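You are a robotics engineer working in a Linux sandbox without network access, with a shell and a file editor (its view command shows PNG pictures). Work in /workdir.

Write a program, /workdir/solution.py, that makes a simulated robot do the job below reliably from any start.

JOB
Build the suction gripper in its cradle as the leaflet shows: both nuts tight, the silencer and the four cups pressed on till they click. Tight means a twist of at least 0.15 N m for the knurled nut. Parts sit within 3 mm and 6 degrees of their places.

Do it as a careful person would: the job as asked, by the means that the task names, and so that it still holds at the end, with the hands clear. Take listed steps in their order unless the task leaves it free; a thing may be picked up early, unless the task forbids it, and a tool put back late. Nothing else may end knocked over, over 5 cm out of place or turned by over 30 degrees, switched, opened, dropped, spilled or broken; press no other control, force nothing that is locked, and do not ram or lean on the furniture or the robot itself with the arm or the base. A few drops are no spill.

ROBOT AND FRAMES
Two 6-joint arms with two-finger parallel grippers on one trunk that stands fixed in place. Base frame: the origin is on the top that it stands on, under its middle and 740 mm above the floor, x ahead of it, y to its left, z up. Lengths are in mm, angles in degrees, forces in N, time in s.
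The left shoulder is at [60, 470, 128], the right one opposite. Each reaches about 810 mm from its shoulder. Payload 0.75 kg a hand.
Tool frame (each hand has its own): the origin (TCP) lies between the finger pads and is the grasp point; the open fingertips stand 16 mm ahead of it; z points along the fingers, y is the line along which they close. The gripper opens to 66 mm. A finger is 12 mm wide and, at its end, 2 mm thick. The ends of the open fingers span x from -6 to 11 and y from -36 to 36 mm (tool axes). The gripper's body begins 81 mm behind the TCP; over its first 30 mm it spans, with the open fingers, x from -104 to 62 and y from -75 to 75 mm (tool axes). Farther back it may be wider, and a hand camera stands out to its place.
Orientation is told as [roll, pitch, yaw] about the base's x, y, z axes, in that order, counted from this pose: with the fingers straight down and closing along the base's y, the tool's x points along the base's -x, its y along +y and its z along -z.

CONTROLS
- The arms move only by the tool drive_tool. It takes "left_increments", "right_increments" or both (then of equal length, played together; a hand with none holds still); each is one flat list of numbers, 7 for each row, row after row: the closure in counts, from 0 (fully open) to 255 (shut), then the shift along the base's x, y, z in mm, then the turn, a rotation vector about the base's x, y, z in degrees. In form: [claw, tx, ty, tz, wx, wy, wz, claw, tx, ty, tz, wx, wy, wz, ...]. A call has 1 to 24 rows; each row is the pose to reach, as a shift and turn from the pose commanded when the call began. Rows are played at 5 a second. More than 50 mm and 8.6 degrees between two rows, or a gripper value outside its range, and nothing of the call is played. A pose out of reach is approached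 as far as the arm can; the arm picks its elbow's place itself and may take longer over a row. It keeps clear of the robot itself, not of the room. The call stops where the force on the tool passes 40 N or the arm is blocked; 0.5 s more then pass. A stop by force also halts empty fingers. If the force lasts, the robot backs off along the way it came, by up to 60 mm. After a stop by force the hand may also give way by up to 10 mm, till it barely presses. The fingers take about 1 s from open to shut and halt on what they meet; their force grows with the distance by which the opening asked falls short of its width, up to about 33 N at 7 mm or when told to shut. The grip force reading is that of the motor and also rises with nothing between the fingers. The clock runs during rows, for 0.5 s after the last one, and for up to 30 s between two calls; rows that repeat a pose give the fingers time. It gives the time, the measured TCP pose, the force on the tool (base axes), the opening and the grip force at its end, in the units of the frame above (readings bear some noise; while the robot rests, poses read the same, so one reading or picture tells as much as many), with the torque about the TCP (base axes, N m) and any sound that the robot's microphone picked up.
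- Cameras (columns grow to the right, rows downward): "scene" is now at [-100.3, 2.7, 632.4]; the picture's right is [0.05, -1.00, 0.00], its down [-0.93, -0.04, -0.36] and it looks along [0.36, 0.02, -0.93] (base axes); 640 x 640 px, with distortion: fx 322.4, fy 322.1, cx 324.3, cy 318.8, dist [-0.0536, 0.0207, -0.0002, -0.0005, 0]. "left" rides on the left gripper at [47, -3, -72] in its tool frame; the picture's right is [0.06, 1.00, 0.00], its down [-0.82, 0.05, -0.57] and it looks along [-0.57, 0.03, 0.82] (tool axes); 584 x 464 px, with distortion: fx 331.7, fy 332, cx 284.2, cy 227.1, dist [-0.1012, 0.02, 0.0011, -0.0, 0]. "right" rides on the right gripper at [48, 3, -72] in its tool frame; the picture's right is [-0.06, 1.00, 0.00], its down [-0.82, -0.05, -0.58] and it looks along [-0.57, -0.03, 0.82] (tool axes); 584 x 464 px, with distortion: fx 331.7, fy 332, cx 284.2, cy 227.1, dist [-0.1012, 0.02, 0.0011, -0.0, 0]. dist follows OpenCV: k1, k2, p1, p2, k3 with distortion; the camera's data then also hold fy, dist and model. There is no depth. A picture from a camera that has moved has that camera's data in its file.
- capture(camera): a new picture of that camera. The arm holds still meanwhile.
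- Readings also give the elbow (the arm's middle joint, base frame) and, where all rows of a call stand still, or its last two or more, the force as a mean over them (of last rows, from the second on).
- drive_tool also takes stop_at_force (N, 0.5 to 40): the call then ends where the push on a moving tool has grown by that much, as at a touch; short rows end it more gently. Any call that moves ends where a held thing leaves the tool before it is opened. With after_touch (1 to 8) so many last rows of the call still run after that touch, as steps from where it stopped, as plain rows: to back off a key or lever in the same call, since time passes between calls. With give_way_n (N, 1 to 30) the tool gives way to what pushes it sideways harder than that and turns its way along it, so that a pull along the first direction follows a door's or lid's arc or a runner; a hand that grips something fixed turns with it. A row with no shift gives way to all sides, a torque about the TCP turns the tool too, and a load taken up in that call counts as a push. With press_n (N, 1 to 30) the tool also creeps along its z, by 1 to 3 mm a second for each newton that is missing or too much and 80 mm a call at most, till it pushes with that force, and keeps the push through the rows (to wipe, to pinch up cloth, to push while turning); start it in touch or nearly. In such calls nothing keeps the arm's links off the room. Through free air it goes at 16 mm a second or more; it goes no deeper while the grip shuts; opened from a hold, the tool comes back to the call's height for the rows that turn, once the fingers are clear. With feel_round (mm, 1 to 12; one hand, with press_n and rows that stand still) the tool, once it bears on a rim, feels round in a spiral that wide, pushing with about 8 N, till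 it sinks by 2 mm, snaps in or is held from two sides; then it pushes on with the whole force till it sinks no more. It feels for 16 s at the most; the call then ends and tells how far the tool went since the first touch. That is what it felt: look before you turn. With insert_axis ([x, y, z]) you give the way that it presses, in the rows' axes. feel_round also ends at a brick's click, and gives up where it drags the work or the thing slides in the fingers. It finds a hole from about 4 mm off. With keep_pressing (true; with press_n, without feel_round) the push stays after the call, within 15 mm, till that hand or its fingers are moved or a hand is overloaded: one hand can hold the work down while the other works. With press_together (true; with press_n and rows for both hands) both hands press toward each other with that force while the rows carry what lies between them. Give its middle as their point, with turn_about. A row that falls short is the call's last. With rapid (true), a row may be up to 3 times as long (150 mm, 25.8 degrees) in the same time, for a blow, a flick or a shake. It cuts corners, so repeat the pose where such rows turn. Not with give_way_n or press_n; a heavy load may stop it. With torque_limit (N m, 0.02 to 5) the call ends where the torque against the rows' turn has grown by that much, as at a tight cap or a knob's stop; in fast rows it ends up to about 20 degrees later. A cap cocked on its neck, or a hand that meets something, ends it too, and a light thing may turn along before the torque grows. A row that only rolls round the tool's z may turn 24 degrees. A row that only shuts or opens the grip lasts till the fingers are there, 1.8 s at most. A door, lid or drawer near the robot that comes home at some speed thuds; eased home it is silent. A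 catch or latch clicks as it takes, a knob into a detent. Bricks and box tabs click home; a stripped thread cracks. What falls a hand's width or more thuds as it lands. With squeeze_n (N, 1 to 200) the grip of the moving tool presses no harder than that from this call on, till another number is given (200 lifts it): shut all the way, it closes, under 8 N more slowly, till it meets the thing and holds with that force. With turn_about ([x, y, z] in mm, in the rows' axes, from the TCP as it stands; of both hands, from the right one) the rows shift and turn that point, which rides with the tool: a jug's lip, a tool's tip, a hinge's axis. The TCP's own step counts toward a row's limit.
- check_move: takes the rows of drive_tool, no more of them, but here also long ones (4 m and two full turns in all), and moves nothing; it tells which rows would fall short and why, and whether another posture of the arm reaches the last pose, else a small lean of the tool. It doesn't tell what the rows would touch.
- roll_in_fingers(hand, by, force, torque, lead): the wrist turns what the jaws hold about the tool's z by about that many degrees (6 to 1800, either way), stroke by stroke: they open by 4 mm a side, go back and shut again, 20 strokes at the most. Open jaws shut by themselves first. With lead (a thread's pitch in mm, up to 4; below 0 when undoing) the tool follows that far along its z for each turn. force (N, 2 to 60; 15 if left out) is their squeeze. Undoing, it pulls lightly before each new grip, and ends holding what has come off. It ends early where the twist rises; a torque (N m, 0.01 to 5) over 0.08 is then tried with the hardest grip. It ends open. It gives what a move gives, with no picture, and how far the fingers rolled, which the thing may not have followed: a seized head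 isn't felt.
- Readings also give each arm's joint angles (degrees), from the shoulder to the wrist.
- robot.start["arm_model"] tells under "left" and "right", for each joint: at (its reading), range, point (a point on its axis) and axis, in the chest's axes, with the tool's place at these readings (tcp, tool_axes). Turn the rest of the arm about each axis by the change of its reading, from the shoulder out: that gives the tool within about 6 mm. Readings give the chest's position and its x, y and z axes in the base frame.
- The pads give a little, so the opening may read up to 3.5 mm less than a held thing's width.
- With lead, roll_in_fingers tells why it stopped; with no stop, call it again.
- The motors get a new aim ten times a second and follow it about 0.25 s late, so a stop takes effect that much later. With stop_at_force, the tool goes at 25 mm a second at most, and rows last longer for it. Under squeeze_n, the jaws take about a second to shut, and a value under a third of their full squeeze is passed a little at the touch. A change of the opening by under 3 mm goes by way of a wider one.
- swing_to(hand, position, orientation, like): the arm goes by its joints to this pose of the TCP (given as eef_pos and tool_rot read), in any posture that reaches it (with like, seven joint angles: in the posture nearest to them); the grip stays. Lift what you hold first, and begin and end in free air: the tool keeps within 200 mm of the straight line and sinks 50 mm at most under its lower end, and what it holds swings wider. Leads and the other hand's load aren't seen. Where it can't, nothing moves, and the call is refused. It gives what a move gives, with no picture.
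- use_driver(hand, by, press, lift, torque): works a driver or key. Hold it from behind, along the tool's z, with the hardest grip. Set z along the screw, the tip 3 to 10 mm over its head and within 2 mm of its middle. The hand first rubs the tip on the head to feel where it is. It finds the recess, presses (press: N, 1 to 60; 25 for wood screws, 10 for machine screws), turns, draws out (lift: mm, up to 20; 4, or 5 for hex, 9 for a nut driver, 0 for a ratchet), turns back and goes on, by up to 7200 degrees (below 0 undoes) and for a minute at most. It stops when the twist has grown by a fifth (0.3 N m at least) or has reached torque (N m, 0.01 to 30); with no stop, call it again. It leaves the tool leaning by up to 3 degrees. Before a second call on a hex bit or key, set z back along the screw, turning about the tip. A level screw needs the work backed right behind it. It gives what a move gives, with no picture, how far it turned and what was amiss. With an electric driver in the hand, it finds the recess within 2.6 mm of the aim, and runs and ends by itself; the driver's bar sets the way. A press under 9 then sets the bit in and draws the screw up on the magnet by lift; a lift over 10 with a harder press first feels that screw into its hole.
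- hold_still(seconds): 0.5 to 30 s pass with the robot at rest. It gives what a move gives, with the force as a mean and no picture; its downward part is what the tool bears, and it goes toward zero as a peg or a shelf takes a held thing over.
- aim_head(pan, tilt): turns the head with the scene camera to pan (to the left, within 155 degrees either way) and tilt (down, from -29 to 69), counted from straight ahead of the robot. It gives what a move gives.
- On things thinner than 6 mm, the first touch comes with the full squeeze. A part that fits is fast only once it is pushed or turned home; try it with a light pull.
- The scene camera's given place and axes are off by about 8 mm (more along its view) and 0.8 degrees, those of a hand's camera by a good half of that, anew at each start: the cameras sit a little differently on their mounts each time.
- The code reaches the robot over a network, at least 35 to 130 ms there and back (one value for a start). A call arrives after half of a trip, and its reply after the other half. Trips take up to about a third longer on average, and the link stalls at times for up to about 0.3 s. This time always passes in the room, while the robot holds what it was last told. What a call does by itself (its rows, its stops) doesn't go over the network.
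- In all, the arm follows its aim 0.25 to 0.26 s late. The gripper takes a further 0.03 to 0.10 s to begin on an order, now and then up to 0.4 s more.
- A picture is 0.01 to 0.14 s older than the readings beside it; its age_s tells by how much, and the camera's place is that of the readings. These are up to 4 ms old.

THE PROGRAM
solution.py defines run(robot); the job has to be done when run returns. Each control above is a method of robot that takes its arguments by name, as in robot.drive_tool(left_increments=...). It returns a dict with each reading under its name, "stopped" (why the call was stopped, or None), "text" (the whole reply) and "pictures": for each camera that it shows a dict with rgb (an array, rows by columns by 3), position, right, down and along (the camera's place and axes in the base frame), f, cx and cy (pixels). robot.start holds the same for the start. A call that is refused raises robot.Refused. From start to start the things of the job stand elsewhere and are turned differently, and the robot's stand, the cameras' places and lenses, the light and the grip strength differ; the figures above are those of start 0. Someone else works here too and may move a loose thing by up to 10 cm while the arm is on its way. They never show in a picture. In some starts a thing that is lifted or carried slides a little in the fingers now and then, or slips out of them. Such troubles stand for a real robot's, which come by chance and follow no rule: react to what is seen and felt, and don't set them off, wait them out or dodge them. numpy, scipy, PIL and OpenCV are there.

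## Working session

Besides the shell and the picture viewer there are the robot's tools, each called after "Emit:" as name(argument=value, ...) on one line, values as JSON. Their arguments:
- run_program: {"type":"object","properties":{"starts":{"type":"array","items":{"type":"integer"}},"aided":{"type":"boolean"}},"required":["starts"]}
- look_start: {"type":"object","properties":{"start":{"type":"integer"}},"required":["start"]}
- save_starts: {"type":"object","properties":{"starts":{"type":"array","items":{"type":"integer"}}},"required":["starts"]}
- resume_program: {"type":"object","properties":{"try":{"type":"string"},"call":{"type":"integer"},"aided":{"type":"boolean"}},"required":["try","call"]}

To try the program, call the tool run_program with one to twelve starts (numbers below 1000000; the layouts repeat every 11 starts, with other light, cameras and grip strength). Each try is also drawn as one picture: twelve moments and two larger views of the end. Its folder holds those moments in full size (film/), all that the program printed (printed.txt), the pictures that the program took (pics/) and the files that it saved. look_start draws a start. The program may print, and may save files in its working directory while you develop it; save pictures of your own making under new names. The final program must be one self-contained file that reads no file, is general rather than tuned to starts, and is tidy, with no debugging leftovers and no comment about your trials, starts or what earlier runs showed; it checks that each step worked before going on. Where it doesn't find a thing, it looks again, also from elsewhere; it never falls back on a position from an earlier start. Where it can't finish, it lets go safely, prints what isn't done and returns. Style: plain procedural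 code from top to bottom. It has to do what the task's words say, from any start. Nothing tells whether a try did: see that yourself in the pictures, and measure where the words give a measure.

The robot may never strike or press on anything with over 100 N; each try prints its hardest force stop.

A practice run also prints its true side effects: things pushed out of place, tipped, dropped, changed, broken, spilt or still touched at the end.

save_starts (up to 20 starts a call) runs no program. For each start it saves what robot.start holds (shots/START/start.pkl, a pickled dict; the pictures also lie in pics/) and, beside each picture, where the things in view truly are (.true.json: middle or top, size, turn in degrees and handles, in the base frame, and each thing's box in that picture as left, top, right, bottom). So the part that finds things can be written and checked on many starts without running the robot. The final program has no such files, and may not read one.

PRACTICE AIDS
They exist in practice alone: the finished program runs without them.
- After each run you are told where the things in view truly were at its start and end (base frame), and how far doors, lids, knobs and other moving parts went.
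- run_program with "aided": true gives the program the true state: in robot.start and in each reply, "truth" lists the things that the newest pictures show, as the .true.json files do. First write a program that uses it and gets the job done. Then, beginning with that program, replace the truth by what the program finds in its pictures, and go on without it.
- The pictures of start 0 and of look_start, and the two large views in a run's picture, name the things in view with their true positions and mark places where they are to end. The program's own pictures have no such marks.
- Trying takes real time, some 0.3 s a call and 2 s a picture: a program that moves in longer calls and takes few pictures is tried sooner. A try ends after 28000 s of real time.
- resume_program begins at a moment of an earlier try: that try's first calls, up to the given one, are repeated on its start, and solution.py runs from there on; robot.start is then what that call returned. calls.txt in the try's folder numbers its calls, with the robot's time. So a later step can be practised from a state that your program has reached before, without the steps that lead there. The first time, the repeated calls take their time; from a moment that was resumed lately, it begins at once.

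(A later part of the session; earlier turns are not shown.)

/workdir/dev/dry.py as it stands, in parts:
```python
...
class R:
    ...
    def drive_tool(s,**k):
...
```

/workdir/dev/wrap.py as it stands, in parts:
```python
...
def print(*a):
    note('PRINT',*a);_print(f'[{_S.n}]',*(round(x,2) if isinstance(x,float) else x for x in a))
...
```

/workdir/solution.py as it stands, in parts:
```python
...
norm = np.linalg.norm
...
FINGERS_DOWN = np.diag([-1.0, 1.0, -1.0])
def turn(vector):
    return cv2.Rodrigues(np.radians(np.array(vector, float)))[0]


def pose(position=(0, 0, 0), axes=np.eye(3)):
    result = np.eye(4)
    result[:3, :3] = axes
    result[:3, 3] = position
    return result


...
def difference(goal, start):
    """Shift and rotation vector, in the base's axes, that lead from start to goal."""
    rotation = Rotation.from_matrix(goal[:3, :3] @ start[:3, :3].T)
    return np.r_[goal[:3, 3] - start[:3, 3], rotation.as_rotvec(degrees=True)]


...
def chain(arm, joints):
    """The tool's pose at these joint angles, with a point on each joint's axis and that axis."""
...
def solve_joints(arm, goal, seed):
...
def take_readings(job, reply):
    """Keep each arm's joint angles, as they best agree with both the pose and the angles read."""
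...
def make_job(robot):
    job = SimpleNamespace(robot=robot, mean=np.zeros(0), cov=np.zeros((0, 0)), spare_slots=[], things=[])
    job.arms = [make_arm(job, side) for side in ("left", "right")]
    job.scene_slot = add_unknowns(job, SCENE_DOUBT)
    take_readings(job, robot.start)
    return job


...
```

```bash
cd /workdir; awk -F'[][]' '$2>=200' runs/015_start0/notes.txt | cut -c1-200 | grep -v can_reach; cat runs/015_start0/printed.txt | tail -30; sed -n 142p runs/015_start0/calls.txt | cut -c1-300; python3 - <<'P'
import pickle
s,l=pickle.load(open('runs/015_start0/log.pkl','rb'))
print(l[141][2]['stopped'])
for t in l[159][2]['truth']: print(t)
P
```

```text
[201]     fetch/glide l [145.6, 197.9, 56.3] [0.2, -21.1, -41.0] F [-0.4, -2.3, 0.8] T 0.04 w 38.0 0.2  
[202] SEE arm ok 0.83 [ 0.4  -0.23  0.11 -0.89 -1.   -0.48] [ 3.98 -1.93  2.02  0.44 -0.04 -0.42] 0.1s
[202] SEE cup ok 0.89 at [146.17 190.93   7.99] yaw -0.0 tilt 0.8 moved [ 0.38 -0.59 -0.01 -0.04 -0.38  0.  ] slot [-5.83  2.93 -0.01 -0.22 -0.78  0.  ] ERR [ 3.01 -0.02 -0.01] t0 y93 0.1s
[203]     fetch/glide l [145.7, 198.3, 31.7] [0.4, -20.8, -41.1] F [-0.1, -0.2, 0.0] T 0.07 w 38.0 0.1  
[204]     fetch/settle l [145.8, 196.5, 32.2] [0.2, -21.5, -40.9] F [0.1, -4.2, 0.5] T 0.17 w 38.0 0.0  
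[204] SETTLE 1 [-0.1   0.2   0.23  0.44  0.3  -0.2 ]
[205] SEE cup ok 0.80 at [146.35 190.5    7.98] yaw -0.0 tilt 0.9 moved [ 0.18 -0.43 -0.01 -0.11 -0.05 -0.  ] slot [-5.65  2.5  -0.02 -0.33 -0.84  0.  ] ERR [ 3.18 -0.43 -0.02] t0 y93 0.1s
[206]     fetch/set_fingers l [145.5, 197.0, 32.0] [0.2, -21.3, -40.8] F [0.0, 1.5, 0.2] T -0.13 w 22.4 33.1  
[207]     fetch/glide l [144.0, 198.2, 44.3] [0.2, -20.8, -41.2] F [-1.4, -1.1, -1.0] T 0.05 w 22.4 32.6  
[208]     fetch/glide l [143.5, 197.2, 100.4] [0.0, -21.1, -41.1] F [-1.3, 0.5, -3.0] T -0.03 w 22.4 32.8  
[209] SEE cup ok 0.78 at [146.42 191.03  76.62] yaw -42.7 tilt 1.7 moved [ 0.53  0.03  0.05  0.24 -1.1   0.01] slot [ 0.26  0.21  0.04  0.92 -0.64  0.  ] ERR [2.07 0.12 0.61] t1 y93 0.3s
[211]     present/travel/glide l [143.2, 197.6, 132.6] [0.4, -20.6, -41.4] F [-0.1, 2.6, -2.3] T -0.01 w 22.4 33.2  
[212]     present/travel/glide l [134.8, -63.0, 123.3] [-1.7, -19.8, -80.3] F [0.0, -1.4, -1.2] T -0.02 w 22.4 32.9  
[213] SEE cup ok 0.77 at [134.69 -69.22 100.16] yaw -81.9 tilt 0.4 moved [-0.01 -0.03 -0.08  0.12  0.03 -0.  ] slot [ 0.31  0.21 -0.04  0.91 -0.52  0.  ] ERR [ 1.61 -0.22 -0.84] t1 y54 0.1s
[213] SEE body MISS 0.00 at [117.23   0.36  11.82] yaw -270.0 tilt 0.3 moved [0. 0. 0. 0. 0. 0.] slot [ 0.21 -0.12 -0.25 -0.31  0.02  0.01] ERR [2.08 0.4  0.32] t0 y90 0.0s
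[214]     present l [136.2, -63.0, 124.3] [-1.9, -21.1, -80.3] F [1.5, -9.0, 0.2] T -0.01 w 22.4 32.3  
[215]     present l [134.7, -61.2, 117.6] [-2.0, -20.3, -80.3] F [0.2, -2.1, -0.9] T -0.01 w 22.4 32.8  
[215] SETTLE 0 [-0.02 -0.12 -1.03  0.08 -0.14  0.13]
[216] SEE cup ok 0.74 at [134.43 -67.66  94.52] yaw -82.1 tilt 0.6 moved [-0.   -0.02 -0.03  0.02 -0.01 -0.  ] slot [ 0.33  0.2  -0.07  0.93 -0.49  0.  ] ERR [ 1.39 -0.55 -0.48] t1 y54 0.1s
[217]     present l [134.5, -60.3, 110.4] [-2.0, -19.5, -80.2] F [1.3, -6.7, 1.3] T 0.01 w 22.4 32.8  
[217] PRINT cup sank 2.83
[218]     glide l [134.5, -60.9, 106.3] [-1.7, -20.0, -80.4] F [0.1, -3.5, 0.4] T -0.03 w 22.4 32.7  
[218] PRINT left 0.2
[219]      l [134.4, -62.0, 104.4] [-1.8, -20.5, -80.4] F [1.4, -3.8, 3.8] T -0.02 w 22.4 32.8  {'heard': 'snap'}
[219] PRINT left -1.65 [ 1.4 -3.8  3.8] None
[220]      l [134.7, -63.0, 104.3] [-1.8, -20.9, -80.4] F [-0.3, -4.8, 7.1] T -0.02 w 22.4 32.6  
[220] PRINT left -1.74 [-0.3 -4.8  7.1] None
[221]      l [135.0, -63.9, 103.9] [-1.8, -21.3, -80.4] F [-0.4, -4.5, 9.8] T -0.02 w 22.4 33.1  
[221] PRINT left -2.02 [-0.4 -4.5  9.8] None
[222]      l [135.1, -64.2, 103.9] [-1.8, -21.6, -80.3] F [1.0, -4.6, 11.9] T -0.03 w 22.4 33.4  
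[222] PRINT left -1.96 [ 1.  -4.6 11.9] None
[223]      l [135.1, -64.3, 103.8] [-1.8, -21.9, -80.3] F [0.1, -2.7, 12.8] T -0.03 w 22.4 33.2  
[223] PRINT left -2.12 [ 0.1 -2.7 12.8] None
[224]     let_go l [135.0, -64.2, 103.8] [-1.8, -22.0, -80.3] F [-0.5, -2.1, -0.6] T -0.02 w 22.4 33.2  
[225]     let_go/set_fingers l [134.9, -64.1, 103.9] [-1.9, -22.0, -80.3] F [0.2, -3.2, -0.5] T -0.04 w 34.3 0.1  
[226]     let_go/glide l [134.9, -64.4, 143.2] [-1.8, -21.7, -80.4] F [1.3, -6.8, 0.0] T -0.04 w 34.3 0.0  
[227] SEE cup ok 0.90 at [134.31 -67.47  82.9 ] yaw -270.0 tilt 0.8 moved [-0.06  0.06 -0.12 -0.48 -0.23 -0.  ] slot [-0.03  0.02 -0.09 -0.22  0.47  0.  ] ERR [1.19 0.64 0.9 ] t0 y54 0.1s
[227] STEP cup
[229]     fetch/travel/glide l [145.9, 240.1, 153.9] [1.5, -0.5, 5.8] F [1.8, -6.9, 0.6] T 0.03 w 66.0 0.1  
[230]     fetch/travel/glide l [145.9, 240.2, 153.9] [1.5, -0.5, 5.9] F [1.0, -3.2, -0.4] T -0.01 w 66.0 0.0  
[231]     fetch/travel/glide l [145.6, 241.6, 121.9] [1.4, 1.2, 6.4] F [0.0, -2.8, -0.9] T -0.04 w 66.0 0.0  
[232] SEE arm ok 0.94 [ 0.4  -0.35  0.13 -0.93 -1.02 -0.45] [ 3.98 -1.92  2.01  0.44 -0.05 -0.42] 0.1s
[232] SEE cup ok 0.96 at [142.55 240.     8.01] yaw 0.0 tilt 0.4 moved [-1.58  1.68  0.01  0.1  -0.42  0.  ] slot [-7.45  4.    0.01  0.1  -0.42  0.  ] ERR [2.46 0.98 0.01] t0 y93 0.1s
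[234]     fetch/glide l [144.3, 243.0, 57.7] [1.0, 1.1, 6.4] F [1.6, -3.4, 0.1] T 0.04 w 38.0 0.0  
[235] SEE arm ok 0.93 [ 0.4  -0.34  0.14 -0.91 -1.04 -0.45] [ 3.98 -1.93  2.01  0.44 -0.05 -0.42] 0.1s
[235] SEE cup ok 0.93 at [142.51 239.82   8.03] yaw 0.0 tilt 0.6 moved [-0.03 -0.18  0.02  0.2  -0.11  0.  ] slot [-7.49  3.82  0.03  0.3  -0.53  0.  ] ERR [2.4  0.76 0.02] t0 y93 0.1s
[236]     fetch/glide l [144.0, 243.9, 33.4] [1.0, 1.0, 6.2] F [0.6, -3.4, -1.3] T 0.08 w 38.0 0.1  
[237]     fetch/settle l [144.4, 242.8, 33.1] [0.6, 0.9, 6.2] F [2.4, -5.6, -1.6] T 0.01 w 38.0 0.0  
[237] SETTLE 1 [ 0.17 -0.04  0.31  0.36  0.18 -0.02]
[238] SEE cup ok 0.90 at [142.47 239.8    8.03] yaw 0.0 tilt 0.8 moved [-0.04 -0.02  0.   -0.1  -0.21 -0.  ] slot [-7.53  3.8   0.03  0.2  -0.74  0.  ] ERR [2.32 0.76 0.03] t0 y93 0.1s
[239]     fetch/set_fingers l [144.5, 242.9, 33.2] [0.6, 0.8, 6.2] F [2.2, -4.2, 0.3] T 0.04 w 22.0 32.7  
[240]     fetch/glide l [144.0, 243.8, 46.8] [0.5, 0.7, 6.3] F [1.2, -2.0, -1.2] T 0.08 w 22.0 33.0  
[241]     fetch/glide l [143.5, 243.0, 103.3] [0.6, 1.0, 5.8] F [-0.8, 1.8, -3.1] T 0.02 w 22.0 33.0  
[242] SEE cup ok 0.85 at [141.84 240.85  78.03] yaw 4.6 tilt 1.4 moved [ 0.01  0.54  0.11  1.4  -0.16  0.02] slot [ 0.    0.3   0.11  1.38 -0.27  0.  ] ERR [1.65 0.62 0.02] t1 y92 0.1s
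[244]     present/travel/glide l [144.2, 241.2, 151.9] [0.5, 1.1, 5.7] F [-0.4, -1.5, -0.7] T -0.03 w 22.0 32.6  
[245]     present/travel/glide l [100.4, 67.5, 146.8] [-1.6, 2.5, -83.3] F [0.6, 9.6, -2.1] T -0.02 w 22.0 33.4  
[246]     present/travel/glide l [100.4, 67.4, 147.0] [-1.6, 2.5, -83.3] F [0.2, -0.2, -0.9] T -0.03 w 22.0 32.7  
[247]     present/travel/glide l [98.4, 65.9, 136.1] [-0.9, 1.0, -83.9] F [-0.7, -3.7, 0.7] T 0.0 w 22.0 33.5  
[248] SEE cup ok 0.86 at [ 99.    66.73 111.83] yaw -84.9 tilt 1.9 moved [-0.   -0.01  0.01 -0.13 -0.1  -0.  ] slot [-0.01  0.28  0.12  1.47 -0.41  0.  ] ERR [ 1.67  0.97 -0.18] t1 y3 0.1s
[248] SEE body MISS 0.00 at [117.16   0.5   11.78] yaw -270.0 tilt 0.3 moved [0. 0. 0. 0. 0. 0.] slot [ 0.22 -0.12 -0.29 -0.31  0.04  0.  ] ERR [2.01 0.55 0.28] t0 y90 0.3s
[249]     present l [98.0, 67.8, 123.8] [-1.8, 0.7, -83.8] F [0.3, -0.4, -2.1] T -0.01 w 22.0 33.0  
[250]     present l [98.8, 68.1, 117.5] [-2.2, 1.7, -83.8] F [-0.2, -1.4, 0.1] T 0.0 w 22.0 33.6  
[251]     present/settle l [98.9, 68.0, 117.6] [-2.2, 1.7, -83.8] F [-0.4, -3.2, -0.4] T -0.01 w 22.0 33.2  
[252]     present/settle l [99.4, 66.5, 117.5] [-2.2, 1.3, -84.3] F [0.1, -5.3, -0.8] T 0.01 w 22.0 33.3  
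[253]     present/settle l [99.7, 66.5, 117.5] [-2.2, 1.3, -84.0] F [0.6, -1.7, -0.1] T -0.05 w 22.0 33.1  
[254]     present/settle l [99.5, 67.3, 117.9] [-2.2, 1.5, -83.2] F [0.3, -1.1, -1.6] T -0.01 w 22.0 33.0  
[254] SETTLE 4 [-0.3  -0.03 -0.5   0.18 -0.18 -0.6 ]
[255] SEE cup ok 0.84 at [99.59 68.38 93.63] yaw -84.3 tilt 0.8 moved [-0.01  0.03  0.04  0.03 -0.02 -0.  ] slot [-0.04  0.27  0.16  1.49 -0.37  0.  ] ERR [ 1.55  0.53 -0.37] t0 y4 0.1s
[256]     present l [99.5, 68.1, 109.0] [-2.2, 2.9, -83.2] F [-0.2, -2.5, -0.4] T 0.0 w 22.0 32.1  
[256] PRINT cup sank 4.87
[257]     glide l [99.9, 66.5, 107.1] [-2.0, 1.9, -83.3] F [1.4, -8.2, 3.2] T -0.03 w 22.0 33.2  
[257] PRINT left 0.22
[258]      l [99.8, 65.9, 106.2] [-2.0, 1.2, -83.2] F [0.4, -2.4, 12.7] T 0.0 w 22.0 33.0  {'heard': 'snap'}
[258] PRINT left -0.67 [ 0.4 -2.4 12.7] None
[259]      l [99.8, 65.0, 106.0] [-2.0, 0.8, -83.2] F [0.5, -1.7, 16.1] T -0.02 w 22.0 32.9  
[259] PRINT left -0.74 [ 0.5 -1.7 16.1] None
[260]      l [99.9, 64.8, 105.9] [-2.0, 0.5, -83.1] F [0.5, 1.0, 18.4] T -0.05 w 22.0 33.2  
[260] PRINT left -0.93 [ 0.5  1.  18.4] None
[261]      l [100.1, 64.7, 105.6] [-2.0, 0.1, -83.1] F [0.6, 1.1, 22.3] T -0.01 w 21.8 33.4  
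[261] PRINT left -1.29 [ 0.6  1.1 22.3] None
[262]      l [100.3, 64.5, 105.2] [-2.0, 0.0, -83.1] F [-1.1, 3.0, 23.9] T 0.0 w 21.7 32.9  
[262] PRINT left -1.59 [-1.1  3.  23.9] None
[263]     let_go l [100.1, 65.4, 105.5] [-2.0, 0.2, -83.1] F [-0.3, -1.3, -2.1] T 0.04 w 21.7 32.9  
[264]     let_go/set_fingers l [100.3, 65.3, 105.7] [-2.0, 0.2, -83.1] F [-0.6, 2.4, -2.0] T -0.02 w 33.7 0.1  
[265]     let_go/glide l [100.5, 64.4, 145.9] [-2.1, 0.3, -83.3] F [0.3, -2.4, -0.9] T -0.02 w 33.7 0.1  
[266] SEE cup ok 0.90 at [99.37 68.65 82.5 ] yaw -270.0 tilt 0.6 moved [ 0.12  0.03 -0.07 -0.34 -0.05 -0.01] slot [ 0.03 -0.05 -0.04 -0.05  0.33  0.  ] ERR [1.3  0.74 0.5 ] t0 y3 0.1s
[267]     park/travel/glide l [327.1, 466.7, 221.8] [-0.7, 0.9, 0.7] F [-5.2, -0.6, -5.0] T 0.01 w 33.7 0.1  
[268]     park/travel/glide l [327.2, 466.7, 222.0] [-0.7, 0.9, 1.0] F [0.5, 0.2, -1.8] T -0.01 w 33.7 0.1  
[269]     park/travel/glide r [330.1, -463.0, 223.4] [2.7, -1.6, -0.3] F [2.1, 0.6, 2.4] T 0.01 w 64.4 0.1  
[43] nut sank 2.42
[156] None 0.21
[186] silencer sank 2.06
[187] left 1.38
[188] left 1.12 [ 0.4 -2.  13.2] None
[189] left 1.01 [ 0.4  0.9 15.9] None
[190] left 1.06 [-0.9  2.1 17.5] None
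[191] left 0.66 [-0.3  4.9 20.5] None
[192] left -0.61 [-0.3  3.2 21.2] None
[217] cup sank 2.83
[218] left 0.2
[219] left -1.65 [ 1.4 -3.8  3.8] None
[220] left -1.74 [-0.3 -4.8  7.1] None
[221] left -2.02 [-0.4 -4.5  9.8] None
[222] left -1.96 [ 1.  -4.6 11.9] None
[223] left -2.12 [ 0.1 -2.7 12.8] None
[256] cup sank 4.87
[257] left 0.22
[258] left -0.67 [ 0.4 -2.4 12.7] None
[259] left -0.74 [ 0.5 -1.7 16.1] None
[260] left -0.93 [ 0.5  1.  18.4] None
[261] left -1.29 [ 0.6  1.1 22.3] None
[262] left -1.59 [-1.1  3.  23.9] None
calls 269 robot s 798.8 real s 1018
142 259.6 s drive_tool
stopped in row 4 (left hand): the torque grew by the amount asked; the commanded pose is now the measured one
{'name': 'gripper body', 'centre': [115.0, 0.0, 39.0], 'size': [160.0, 54.0, 55.0], 'yaw': 90.0, 'tilt': 0, 'foot_top_z': [12.0, 67.0]}
{'name': 'retaining plate', 'centre': [115.0, 1.0, 55.0], 'size': [160.0, 54.0, 6.0], 'yaw': 90.0, 'tilt': 0, 'foot_top_z': [52.0, 58.0]}
{'name': 'cup stem', 'centre': [132.0, -68.0, 66.0], 'size': [14.0, 14.0, 47.0], 'yaw': 78.0, 'tilt': 0, 'foot_top_z': [42.0, 89.0]}
{'name': 'cup stem', 'centre': [97.0, -67.0, 66.0], 'size': [14.0, 14.0, 47.0], 'yaw': 81.0, 'tilt': 0, 'foot_top_z': [42.0, 89.0]}
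{'name': 'cup stem', 'centre': [133.0, 68.0, 66.0], 'size': [14.0, 14.0, 47.0], 'yaw': 92.0, 'tilt': 0, 'foot_top_z': [42.0, 89.0]}
{'name': 'cup stem', 'centre': [98.0, 69.0, 66.0], 'size': [14.0, 14.0, 47.0], 'yaw': 83.0, 'tilt': 0, 'foot_top_z': [42.0, 89.0]}
{'name': 'suction cup', 'centre': [143.0, 191.0, 20.0], 'size': [25.0, 25.0, 24.0], 'yaw': 93.0, 'tilt': 0, 'foot_top_z': [8.0, 32.0]}
{'name': 'suction cup', 'centre': [141.0, 239.0, 20.0], 'size': [25.0, 25.0, 24.0], 'yaw': 93.0, 'tilt': 0, 'foot_top_z': [8.0, 32.0]}
{'name': 'suction cup', 'centre': [138.0, 287.0, 20.0], 'size': [25.0, 25.0, 24.0], 'yaw': 93.0, 'tilt': 0, 'foot_top_z': [8.0, 32.0]}
{'name': 'suction cup', 'centre': [135.0, 334.0, 20.0], 'size': [25.0, 25.0, 24.0], 'yaw': 93.0, 'tilt': 0, 'foot_top_z': [8.0, 32.0]}
{'name': 'knurled nut', 'centre': [115.0, -30.0, 68.0], 'size': [24.0, 24.0, 20.0], 'yaw': 81.0, 'tilt': 0, 'foot_top_z': [58.0, 78.0]}
{'name': 'knurled nut', 'centre': [22.0, 206.0, 10.0], 'size': [24.0, 24.0, 20.0], 'yaw': 111.0, 'tilt': 0, 'foot_top_z': [0.0, 20.0]}
{'name': 'exhaust silencer', 'centre': [7.0, 263.0, 15.0], 'size': [18.0, 18.0, 30.0], 'yaw': 98.0, 'tilt': 0, 'foot_top_z': [0.0, 30.0]}
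{'name': 'plate rest', 'centre': [143.0, -212.0, 8.0], 'size': [40.0, 106.0, 16.0], 'yaw': -176.0, 'tilt': 0, 'foot_top_z': [0.0, 16.0]}
{'name': 'stem holder', 'centre': [236.0, 205.0, 8.0], 'size': [175.0, 44.0, 15.0], 'yaw': 116.0, 'tilt': 0, 'foot_top_z': [0.0, 15.0]}
{'name': 'leaflet', 'centre': [-191.0, 15.0, 133.0], 'size': [420.0, 193.0, 265.0], 'yaw': 84.0, 'tilt': 0, 'foot_top_z': [0.0, 265.0]}
```

View /workdir/runs/015_start0/film.png

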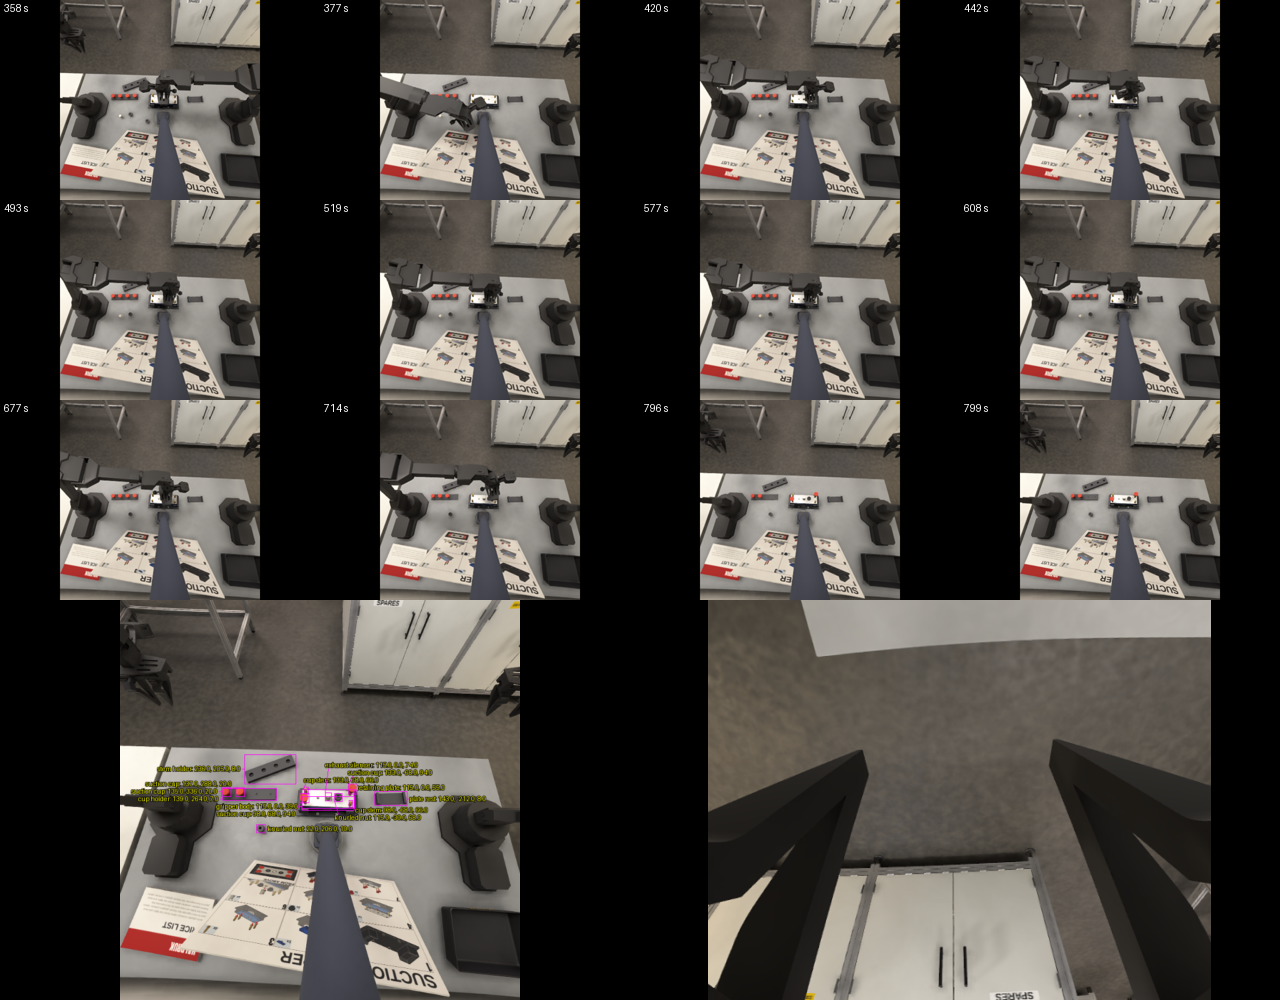

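```bash
cd /workdir; cat > dev/c7.py <<'P'
import sys,pickle
sys.path.insert(0,'.')
from solution import *
def rd(o,s): return pose(o[s+'_eef_pos'],Rotation.from_euler('xyz',o[s+'_tool_rot'],degrees=True).as_matrix()@FINGERS_DOWN)
import builtins
st,log=pickle.load(open(f'runs/{sys.argv[1]}/log.pkl','rb'))
s=sys.argv[2]
C=rd(st,s);last=np.zeros(6)
for i,(n,k,o) in enumerate(log):
    if n=='drive_tool' and s+'_increments' in k and isinstance(o,dict):
        r=np.array(k[s+'_increments']).reshape(-1,7)
        C=pose(C[:3,3]+r[-1,1:4],turn(r[-1,4:])@C[:3,:3])
        d=difference(rd(o,s),C)
        if norm(r[-1,1:4])>30 or o['stopped']: builtins.print(i+1,len(r),r[-1,1:].round(0),'off',d.round(1),o['stopped'] or '')
        if o['stopped']: C=rd(o,s)
P
python3 dev/c7.py 011_start0 left | head -50; grep -c . runs/015_start0/calls.txt; sed -n '198,204p;340,360p' runs/015_start0/calls.txt; grep -l "left the tool" runs/*/notes.txt
```

```text
1 10 [ 58.  71. -69.  -0.  -1.   0.] off [-0.4 -1.2 -1.9 -0.1  0.4 -0. ] 
47 24 [-232. -419.  -53.    0.    0.  -74.] off [ 1.5  2.1 -2.9  0.  -0.   0.3] 
50 16 [-19. -34. -17.   1.  -1.  51.] off [ 1.1  1.7 -7.1  1.1 -0.3 -0.2] 
52 22 [ 42.  33.   2.  -1.   3. -74.] off [-0.5  1.5 -6.1  0.8  0.4  0.1] 
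54 15 [133. 115. -13. -22.  -7.  41.] off [-1.4  1.9 -3.5  0.   0.5 -0.1] 
56 9 [ 13. -21. -62.   1.  -0.  15.] off [-1.2  2.6 -4.2  0.6  0.4  0.1] 
58 12 [  1.  -1. -37.  -0.   0.  -0.] off [-2.   2.5 -3.6  0.5  0.3 -0.2] 
64 7 [-1. -1. 56. -0.  0. -0.] off [-2.3  2.  -5.9  0.5  0.3 -0.1] 
67 16 [-131. -208.    1.   -1.    0.  -40.] off [  0.4   2.8 -10.8   1.2   0.1   0. ] 
81 11 [-0.  0. 40.  0.  0. -0.] off [ -0.3   2.1 -12.2   1.2   0.3   0. ] 
83 17 [115. 244.  26.  20.   8.  25.] off [-1.1  0.4 -2.9  0.2  0.2 -0.1] 
85 8 [ -1.   3. -73.   1.   0.   0.] off [-1.9  2.8 -2.7  0.3  0.3 -0.3] 
87 12 [  1.  -1. -37.   0.  -0.   0.] off [-2.   2.8 -2.6  0.4  0.5  0.2] 
92 7 [ 0. -1. 56. -0. -0. -0.] off [-2.1  2.5 -4.7  0.5  0.5 -0.2] 
94 6 [-0. -0. 34.  0.  0. -0.] off [-1.4  1.4 -5.   0.6  0.6 -0.1] 
95 18 [-149. -250.    1.   -0.   -0.  -29.] off [  0.8   0.9 -11.5   1.2   0.2   0. ] 
96 6 [ -2.   1. -31.  -1.  -0.  -0.] off [  0.7   1.5 -11.9   1.3   0.2   0.1] 
109 11 [-0. -0. 40.  0.  0. -0.] off [  0.1   1.4 -10.6   1.2   0.2  -0.1] 
112 19 [129. 290.  19.   0.  -0.  29.] off [-0.4 -0.2 -2.   0.1  0.2 -0.2] 
114 8 [  2.   4. -73.   1.   1.   1.] off [-1.7  2.5 -1.8  0.4  0.3 -0. ] 
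116 12 [  1.  -1. -37.  -0.  -0.   0.] off [-1.4  2.  -0.8  0.4  0.6 -0.1] 
122 7 [ 0. -1. 56. -0.  0. -0.] off [-2.3  2.2 -3.1  0.4  0.4 -0.1] 
124 6 [-1.  0. 35.  0.  0. -0.] off [-1.2  1.5 -3.1  0.2  0.4  0.2] 
125 13 [ -95. -154.   -0.    0.    0.  -24.] off [ 1.1  1.6 -7.   0.9  0.3 -0.1] 
126 6 [ -2.  -0. -34.  -1.  -0.   0.] off [ 0.2  1.9 -5.4  1.   0.3 -0.2] 
135 11 [-0. -0. 40. -0.  0. -0.] off [ 0.1  1.5 -6.7  0.9  0.3  0. ] 
138 14 [ 77. 197.  19.  -0.  -0.  26.] off [-0.9 -0.1 -0.6 -0.1  0.3 -0.2] 
140 8 [ -1.   2. -69.   1.   0.   0.] off [-1.6  2.5 -0.7  0.4  0.3 -0.2] 
142 12 [  1.  -1. -38.  -0.  -0.   0.] off [-1.5  2.1 -0.6  0.2  0.5 -0.3] 
146 7 [-0. -0. 57.  0.  0. -1.] off [-1.2  1.7 -1.5  0.3  0.3 -0. ] 
148 6 [-0. -0. 34.  0.  0. -0.] off [-1.7  1.6 -1.  -0.   0.1  0.1] 
149 15 [-110. -196.   -1.   -0.   -0.  -30.] off [ 0.9  1.5 -6.8  0.9  0.2  0.1] 
150 6 [ -1.   0. -33.  -1.  -0.   0.] off [-0.   2.1 -4.9  0.8  0.1 -0.1] 
162 11 [-0. -0. 40. -0.  0. -0.] off [-0.1  1.8 -5.5  0.8  0.3  0.1] 
165 24 [230. 400.  94.   0.   1.  83.] off [-2.  -1.3 -1.6 -0.1  0.2 -0.2] 
204 24 [-189. -232.  -46.   -3.    1. -111.] off [-0.3  3.5 -1.1  0.5  0.7  0.2] 
206 24 [-132. -120.  -49.   -4.    1. -111.] off [ 2.4  3.6 -1.4  1.6  0.1  0. ] 
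210 24 [  2.   3. -44.   2.  -3. 107.] off [  0.4  -0.5  18.5  -0.2   2.6 -47.3] 
213 24 [  1.   3. -67.   1.  -4. 112.] off [ -0.8  -1.1 100.2   2.   -5.3 127.8] 
469
198 355.4 s drive_tool
199 358.3 s drive_tool
200 358.4 s capture
201 360.2 s drive_tool
202 365.6 s drive_tool
203 367.0 s drive_tool
204 367.1 s check_move
340 593.6 s drive_tool
341 595.4 s drive_tool
342 597.5 s drive_tool
343 598.5 s drive_tool
344 600.7 s drive_tool
345 600.8 s capture
346 602.5 s drive_tool
347 603.9 s drive_tool
348 605.3 s drive_tool
349 606.7 s drive_tool
350 608.0 s drive_tool
351 609.4 s drive_tool
352 610.8 s drive_tool
353 612.2 s drive_tool
354 613.5 s drive_tool
355 615.1 s drive_tool
356 622.3 s drive_tool
357 623.3 s drive_tool
358 624.7 s drive_tool
359 627.6 s drive_tool
360 627.7 s capture
runs/013_start0/notes.txt
runs/014_start0/notes.txt
```

```bash
cd /workdir; cat > dev/c7.py <<'P'
import sys,pickle
sys.path.insert(0,'.')
from solution import *
def rd(o,s): return pose(o[s+'_eef_pos'],Rotation.from_euler('xyz',o[s+'_tool_rot'],degrees=True).as_matrix()@FINGERS_DOWN)
import builtins
st,log=pickle.load(open(f'runs/011_start0/log.pkl','rb'))
log=log[:200]+pickle.load(open(f'runs/015_start0/log.pkl','rb'))[1]
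s='left'
C=rd(st,s);last=np.zeros(6)
for i,(n,k,o) in enumerate(log):
    if n=='drive_tool' and s+'_increments' in k and isinstance(o,dict):
        r=np.array(k[s+'_increments']).reshape(-1,7)
        C=pose(C[:3,3]+r[-1,1:4],turn(r[-1,4:])@C[:3,:3])
        d=difference(rd(o,s),C)
        if i>200 and (norm(r[-1,1:4])>60 or o['stopped'] or 330<i<360): builtins.print(i+1,len(r),r[-1,1:].round(1),'off',d.round(1),'Cz',(C[:3,2]*57.3).round(1)[:2],o['left_joint angles'],bool(o['stopped']) or '')
        if o['stopped']: C=rd(o,s)
P
python3 dev/c7.py | cut -c1-190
```

```text
207 20 [-198.6 -242.3  -95.2    0.5   -0.2  -55.5] off [-0.9  2.9 -2.3  0.5  0.   0.1] Cz [-0.6  0.4] [74.2, -15.9, 0.0, 126.5, 0.4, 70.5, 19.3] 
208 13 [-142.8 -127.8   -3.4    0.8    0.    -0.5] off [-0.   2.3 -4.6  0.7 -0.5  0.2] Cz [-0.6  1.2] [101.1, 7.9, 0.0, 100.7, 0.6, 73.2, 45.7] 
213 7 [  2.2   2.8 -64.8  -0.   -0.1   0.4] off [ 0.2  2.  -3.5  0.6 -0.5 -0.2] Cz [-0.9  1. ] [100.7, 13.6, 0.0, 109.0, 0.8, 58.9, 45.2] 
230 13 [140.3 123.5   1.   -0.4   0.6   0.1] off [ 0.   0.6 -0.4  0.1 -0.2 -0.1] Cz [-2.   0.1] [73.6, -15.6, 0.0, 124.7, 1.8, 71.7, 18.1] 
231 16 [ -10.5 -246.7   -5.     0.4   -0.3  -27.8] off [ 1.   1.5 -9.5  0.9  0.4 -0. ] Cz [-1.3  1.3] [82.8, 31.6, 0.0, 64.5, 1.4, 86.4, 0.1] 
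332 4 [ 1.1  0.9 -3.5 -2.5  0.8 -0.1] off [  0.4   2.1 -10.4   2.2  -0.3   0.2] Cz [-1.2 -0.8] [83.1, 32.5, 0.0, 71.0, 0.8, 77.9, 166.3] 
333 4 [-0.1 -0.3 -0.4 -0.2 -0.  -0.1] off [ 0.8  1.7 -9.4  2.1 -0.2 -0.1] Cz [-1.2 -1. ] [83.1, 32.5, 0.0, 71.0, 0.8, 77.7, 166.0] 
334 3 [0. 0. 0. 0. 0. 0.] off [ 0.5  1.7 -9.3  2.1 -0.2 -0.1] Cz [-1.2 -1. ] [83.1, 32.5, 0.0, 71.0, 0.9, 77.7, 166.0] 
335 11 [ -0.1  -0.1  -0.    2.2  -2.7 137. ] off [-0.7  0.2 -8.3  1.1  1.   0.7] Cz [0.7 2.5] [83.6, 34.5, 0.0, 67.3, -0.1, 81.8, -55.6] 
336 2 [-1.3 -1.3  1.7  2.5 -0.6  0.5] off [ 0.6  2.2 -7.1  0.7  0.9 -0.2] Cz [1.3 5. ] [84.0, 35.9, 0.0, 64.5, -1.0, 85.3, -55.4] 
337 3 [0. 0. 0. 0. 0. 0.] off [ 0.5  1.8 -7.9  0.6  0.9 -0.2] Cz [1.3 5. ] [84.0, 35.9, 0.0, 64.5, -1.0, 85.1, -55.4] 
339 11 [   0.1    0.1    0.    -0.8    8.7 -137.1] off [  0.5   1.6 -15.3   2.8   0.2  -0.3] Cz [-0.6  1.5] [83.5, 35.3, 0.0, 67.1, 0.3, 82.0, 166.5] 
340 4 [ 1.4  1.3 -1.2 -2.4  0.7 -0.2] off [ 0.7  1.8 -9.6  2.1 -0.2  0.1] Cz [-1.3 -0.9] [83.0, 32.6, 0.0, 70.8, 1.0, 78.0, 166.0] 
341 3 [0. 0. 0. 0. 0. 0.] off [ 0.4  1.8 -9.5  2.1 -0.1  0.1] Cz [-1.3 -0.9] [83.1, 32.6, 0.0, 70.8, 1.0, 78.0, 166.0] 
342 11 [ -0.1  -0.1  -0.    2.5  -3.  137. ] off [  5.2   2.4  -6.2   2.   -5.1 153.8] Cz [0.5 2.6] [82.1, 32.9, 0.0, 69.6, 2.0, 79.6, 95.8] True
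343 2 [0. 0. 0. 0. 0. 0.] off [0.  0.  0.  0.  0.  0.2] Cz [-2.2  1.8] [82.1, 32.9, 0.0, 69.6, 2.1, 79.6, 95.9] 
344 3 [0. 0. 0. 0. 0. 0.] off [ 0.   0.  -0.1  0.   0.   0.2] Cz [-2.2  1.8] [82.1, 32.9, 0.0, 69.6, 2.1, 79.6, 95.9] 
346 4 [-0.1  0.1  0.   2.8 -2.2 71.1] off [-0.6  0.6  2.5  0.6 -1.3  0.3] Cz [-2.3  1.8] [82.7, 32.9, 0.0, 69.0, 0.7, 80.5, 168.2] 
347 4 [-4.7 -1.1 -3.8 -0.1 -1.4  0.2] off [-1.7 -0.1  4.1  0.5 -1.3  0.5] Cz [-0.9  1.7] [83.9, 33.0, 0.0, 69.4, -0.6, 79.8, 170.1] 
348 4 [ 2.1  0.1 -4.6 -0.4  1.4 -0.4] off [-0.6 -0.2  4.8  0.6 -1.3  0.6] Cz [-2.2  1.3] [83.0, 33.1, 0.0, 69.9, 0.8, 78.9, 168.5] 
349 4 [-0.3 -0.4 -0.2  0.   0.3 -0. ] off [ 0.1  0.3  3.5  0.7 -1.6  0.6] Cz [-2.5  1.3] [83.0, 33.3, 0.0, 69.9, 0.8, 78.9, 168.5] 
350 4 [-1.3 -0.2 -0.3 -0.   0.4  0. ] off [-0.7 -0.3  3.7  0.5 -1.4  0.7] Cz [-3.   1.2] [83.0, 33.3, 0.0, 69.9, 1.3, 78.6, 168.4] 
351 4 [ 0.   0.7  1.2  0.1 -0.1 -0. ] off [-1.   0.   2.4  0.7 -1.4  0.7] Cz [-2.9  1.3] [83.0, 33.3, 0.0, 69.9, 1.4, 79.0, 168.4] 
352 4 [ 0.4 -0.1  1.8 -0.2 -0.1 -0. ] off [-0.5 -0.3  0.4  0.8 -1.4  0.6] Cz [-2.8  1.2] [83.0, 33.3, 0.0, 70.0, 1.1, 78.8, 168.4] 
353 4 [ 0.1 -0.2  1.2 -0.2 -0.1 -0. ] off [-0.6 -0.  -0.7  1.1 -1.4  0.7] Cz [-2.7  1. ] [83.0, 33.3, 0.0, 70.0, 1.1, 78.8, 168.4] 
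354 4 [ 0.  -0.   1.5 -0.1 -0.  -0. ] off [-0.9  0.2 -1.4  1.2 -1.4  0.7] Cz [-2.7  0.8] [83.0, 33.2, 0.0, 69.9, 1.1, 79.0, 168.4] 
355 3 [0. 0. 0. 0. 0. 0.] off [-1.1  0.2 -1.4  1.2 -1.4  0.7] Cz [-2.7  0.8] [83.0, 33.2, 0.0, 69.9, 1.2, 78.9, 168.4] 
356 21 [  0.   -0.   -0.   -0.5   0.7 -20.7] off [-1.1  0.2 -1.4  0.6 -1.   2.2] Cz [-3.   1.4] [82.7, 33.2, 0.0, 69.9, 1.8, 78.9, 148.8] 
357 2 [-0.3 -0.1 -0.4  0.   0.7  1.6] off [-0.7  0.3 -1.   0.6 -1.4  0.5] Cz [-3.7  1.3] [82.6, 33.2, 0.0, 69.9, 2.1, 78.9, 148.5] 
358 3 [0. 0. 0. 0. 0. 0.] off [-1.2  0.5 -0.8  0.7 -1.2  0.6] Cz [-3.7  1.3] [82.6, 33.2, 0.0, 69.9, 2.3, 79.1, 148.5] 
359 11 [-0.5  0.2 40.3  0.1  0.5 -0.2] off [ 0.2 -0.5 -4.1  0.8 -1.1  0.5] Cz [-4.2  1.4] [82.3, 32.2, 0.0, 64.4, 2.8, 85.9, 148.2] 
362 24 [   8.2  163.9    7.5   -5.3    2.1 -110. ] off [-1.5 -1.3  1.   0.6  1.5  0.5] Cz [-2.   2.4] [77.5, 1.7, 0.0, 107.5, 3.0, 74.5, 32.6] 
363 19 [  3.   85.1   1.2  -1.4   0.7 -58.2] off [-0.3 -0.4  5.9  1.2  1.5  0.9] Cz [-0.3  2.1] [74.0, -13.7, 0.0, 123.2, 0.8, 74.3, -28.2] 
364 10 [-118.    41.6  -14.3   -1.8   -1.3   -0.1] off [-0.3 -1.2  6.4  1.   1.4  0.5] Cz [1.1 0.4] [103.0, -23.2, 0.0, 134.0, 0.6, 70.6, 0.4] 
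367 8 [ -3.6  -0.3 -65.2  -0.1   0.4 -15.4] off [-0.2  0.4  6.1  1.6  0.8  0.6] Cz [0.8 0. ] [104.1, -15.8, 0.0, 142.1, 0.5, 55.2, -13.9] 
378 10 [121.3 -41.3   0.1  -0.4   0.6   0. ] off [-1.6  1.1  3.6  1.8  1.6  0.5] Cz [-0.2 -0.5] [74.0, -15.4, 0.0, 124.4, 1.3, 72.8, -44.1] 
379 15 [  -9.1 -222.7   -0.4    0.9   -1.2   35.5] off [ 0.1 -0.7 -1.4  1.3  1.5  0.5] Cz [1.  0.7] [82.8, 26.0, 0.0, 72.0, 0.2, 84.1, 0.5] 
398 17 [  8.5 213.   -7.1 -17.6 -10.5  40.9] off [-1.3 -0.3  6.  -0.2  1.3 -0.2] Cz [ 17.3 -13.4] [87.4, -23.7, 0.0, 136.5, -19.3, 53.7, 55.2] 
401 8 [ 19.9 -15.  -68.2   0.2   0.6   0.7] off [-0.6  0.6  5.7 -0.3  1.2 -0.1] Cz [ 16.8 -13. ] [82.2, -11.9, 0.0, 141.5, -23.6, 36.8, 58.5] 
412 16 [  -8.4 -259.8    0.1   -0.7    1.1  -39.9] off [-1.   0.3 -5.8  1.6  1.6  0.2] Cz [  3. -21.] [81.5, 24.3, 0.0, 78.4, 1.5, 57.5, 0.3] 
429 24 [ 10.8 306.7  -0.5  17.5  18.3  85.9] off [-0.8 -3.1  5.4 -0.8  0.3  0.1] Cz [0.7 2.3] [70.2, -18.6, 0.0, 123.7, -0.8, 76.3, 76.1] 
434 7 [ -1.1   1.3 -64.9  -0.2  -0.2  -0.2] off [-1.1 -0.5  5.9 -0.4  0.4  0.8] Cz [-0.8  1.3] [68.9, -10.6, 0.0, 136.6, 1.0, 55.2, 74.7] 
445 24 [ -45.1 -175.7   -4.4   -0.6    1.6  -89.2] off [0.5 0.6 4.2 0.9 1.5 1. ] Cz [-0.3  1.4] [83.5, 11.8, 0.0, 90.3, 1.6, 80.4, -0.1] 
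467 24 [228.8 404.8  72.1   2.1   0.1  84.1] off [-2.9 -3.9  4.2 -1.3  0.9  0.4] Cz [-0.   0.6] [0.2, -16.8, 0.0, 108.8, 0.7, 88.9, 0.8] 
```

```bash
cd /workdir; cat > dev/c8.py <<'P'
import sys,pickle
sys.path.insert(0,'.')
from solution import *
import builtins
def rd(o,s): return pose(o[s+'_eef_pos'],Rotation.from_euler('xyz',o[s+'_tool_rot'],degrees=True).as_matrix()@FINGERS_DOWN)
for run_ in sys.argv[1:]:
  try: st,log=pickle.load(open(f'runs/{run_}/log.pkl','rb'))
  except Exception as e: builtins.print(run_,e);continue
  job=make_job(SimpleNamespace(start=st))
  for arm in job.arms:
    s=arm.side;C=rd(st,s);X=[];q0=None
    for i,(n,k,o) in enumerate(log):
        if n not in('drive_tool','capture','check_move'): break
        if n=='drive_tool' and s+'_increments' in k and isinstance(o,dict):
            if o['stopped'] or 'out of reach' in o['text']: break
            r=np.array(k[s+'_increments']).reshape(-1,7)
            C=pose(C[:3,3]+r[-1,1:4],turn(r[-1,4:])@C[:3,:3])
            take_readings(job,o);qc=solve_joints(arm,C,arm.joints)
            P=chain(arm,arm.joints)[1]
            X.append([*(arm.joints-qc),norm(P[4,:2]-arm.shoulder[:2]),norm(P[4,:2]-P[2,:2])])
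    X=np.array(X)
    if len(X)<8: continue
    builtins.print(run_,s,len(X),'mean',X[:,:6].mean(0),'sd',X[:,:6].std(0))
    for lo,hi in((0,250),(250,350),(350,450),(450,520),(520,700)):
        m=(X[:,6]>lo)&(X[:,6]<=hi)
        if m.sum()>2: builtins.print('    ',lo,hi,m.sum(),np.median(X[m],0))
P
python3 dev/c8.py 009_start7 010_start0 011_start0 011_start7 005_start1 005_start6
```

```text
009_start7 left 59 mean [-0.06 -0.08  0.48 -0.21  0.04 -0.01] sd [0.23 0.55 0.37 0.41 0.35 0.43]
     0 250 4 [ -0.39  -0.43   0.06  -0.18   0.59  -0.46 198.21 294.25]
     250 350 29 [  0.1   -0.44   0.36  -0.6    0.2    0.34 255.29 233.86]
     350 450 26 [ -0.18   0.36   0.94   0.12  -0.32  -0.38 429.78 273.14]
009_start7 right 78 mean [-0.04  0.24  0.53  0.36 -0.16 -0.17] sd [0.14 0.38 0.24 0.26 0.31 0.25]
     0 250 9 [ -0.    -0.26   0.39   0.22   0.14  -0.18 242.68 252.37]
     250 350 27 [ -0.13   0.07   0.43   0.42   0.07  -0.31 291.32 273.72]
     450 520 42 [ -0.01   0.53   0.62   0.29  -0.32  -0.07 459.04 286.27]
010_start0 left 270 mean [-0.13  0.31  0.3   0.35  0.03 -0.34] sd [0.11 0.7  0.23 0.2  0.26 0.21]
     0 250 90 [ -0.17  -0.35   0.11   0.26   0.26  -0.33 199.46 285.02]
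     350 450 90 [ -0.16   0.35   0.23   0.32  -0.03  -0.28 401.57 287.38]
     450 520 90 [ -0.13   0.66   0.47   0.41  -0.2   -0.46 477.21 292.21]
010_start0 right 270 mean [-0.02  0.04  0.21  0.09  0.01 -0.08] sd [0.12 0.75 0.37 0.16 0.4  0.21]
     0 250 90 [  0.    -0.72  -0.2    0.03   0.46   0.02 198.58 286.09]
     350 450 90 [ -0.01   0.17   0.15   0.06  -0.08  -0.04 402.34 286.95]
     450 520 90 [ -0.04   0.44   0.53   0.22  -0.38  -0.2  476.7  292.3 ]
011_start0 left 95 mean [-0.09  0.4   0.46  0.16 -0.12 -0.19] sd [0.11 0.34 0.25 0.14 0.34 0.19]
     250 350 37 [ -0.03   0.09   0.49   0.11  -0.1   -0.09 304.32 257.08]
     350 450 30 [ -0.12   0.45   0.36   0.14  -0.14  -0.15 407.63 280.44]
     450 520 14 [ -0.08   0.69   0.65   0.3   -0.33  -0.23 464.97 283.13]
     520 700 14 [ -0.12   0.8    0.66   0.17  -0.34  -0.2  542.71 298.87]
011_start0 right 60 mean [-0.25  0.12  0.48  0.23 -0.04 -0.25] sd [0.23 0.4  0.39 0.33 0.41 0.4 ]
     250 350 20 [ -0.41  -0.33   0.25   0.29   0.22  -0.47 270.19 280.27]
     350 450 11 [ -0.45   0.12   0.04   0.67   0.27  -0.95 351.17 246.96]
     450 520 29 [ -0.22   0.38   0.82   0.14  -0.41  -0.05 472.5  291.04]
011_start7 left 66 mean [-0.19  0.05  0.28 -0.02  0.07 -0.21] sd [0.3  0.49 0.3  0.3  0.36 0.39]
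     0 250 13 [ -0.39  -0.76   0.03   0.11   0.6   -0.49 201.78 278.74]
     250 350 15 [  0.19  -0.31   0.26  -0.22   0.22   0.28 257.9  286.81]
     350 450 38 [ -0.25   0.44   0.28   0.15  -0.17  -0.36 429.16 284.94]
011_start7 right 141 mean [-0.03  0.3   0.74  0.34 -0.4  -0.17] sd [0.14 0.5  0.3  0.24 0.35 0.32]
     0 250 34 [ -0.11  -0.35   0.46   0.49  -0.02  -0.42 204.95 264.05]
     250 350 7 [ -0.12  -0.05   0.23   0.47   0.03  -0.32 256.86 292.05]
     350 450 10 [  0.1   -0.08   0.91   0.01  -0.52   0.15 355.67 245.72]
     450 520 78 [ -0.03   0.59   0.89   0.3   -0.61  -0.11 507.06 291.61]
     520 700 12 [  0.03   0.82   0.87   0.35  -0.67   0.21 549.83 299.69]
005_start1 too many values to unpack (expected 2)
005_start6 too many values to unpack (expected 2)
```

```bash
cd /workdir; cp -r src tmp/src_v1; cat > tmp/exp.py <<'P'
def run(robot):
    job = make_job(robot)
    arm = job.arms[0]
P
python3 - <<'P'
import pickle
s,l=pickle.load(open('runs/015_start0/log.pkl','rb'))
print([k for k in s if not k.startswith(('left','right'))], list(s['pictures']))
P
cat > solution.py <<'P'
import numpy as np
def run(robot):
    def show(tag, o):
        n = [t for t in o["truth"] if "nut" in t["name"] or "body" in t["name"]]
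        print(tag, o["left_eef_pos"], o["left_tool_rot"][2], "T", o["left_ft_torque"][2], o["left_width"], [(t["centre"][2], t["yaw"]) for t in n[:2]], o.get("heard"), (o["stopped"] or "")[:50])
    o = robot.drive_tool(left_increments=[v for k in range(24) for v in (255, 0, 0, 0, 0, 0, -2.0 * (k + 1))], torque_limit=0.3)
    show("lim", o)
    for k in range(14):
        o = robot.drive_tool(left_increments=[v for k in range(2) for v in (255, 0, 0, 0, 0, 0, -2.0 * (k + 1))])
        show(k, o)
        if o["stopped"] or o.get("heard"): break
P
```

```text
['stopped', 'text', 'time_s', 'chest position', 'chest axes', 'head pan, tilt', 'taken', 'truth', 'pictures', 'arm_model'] ['right']
```

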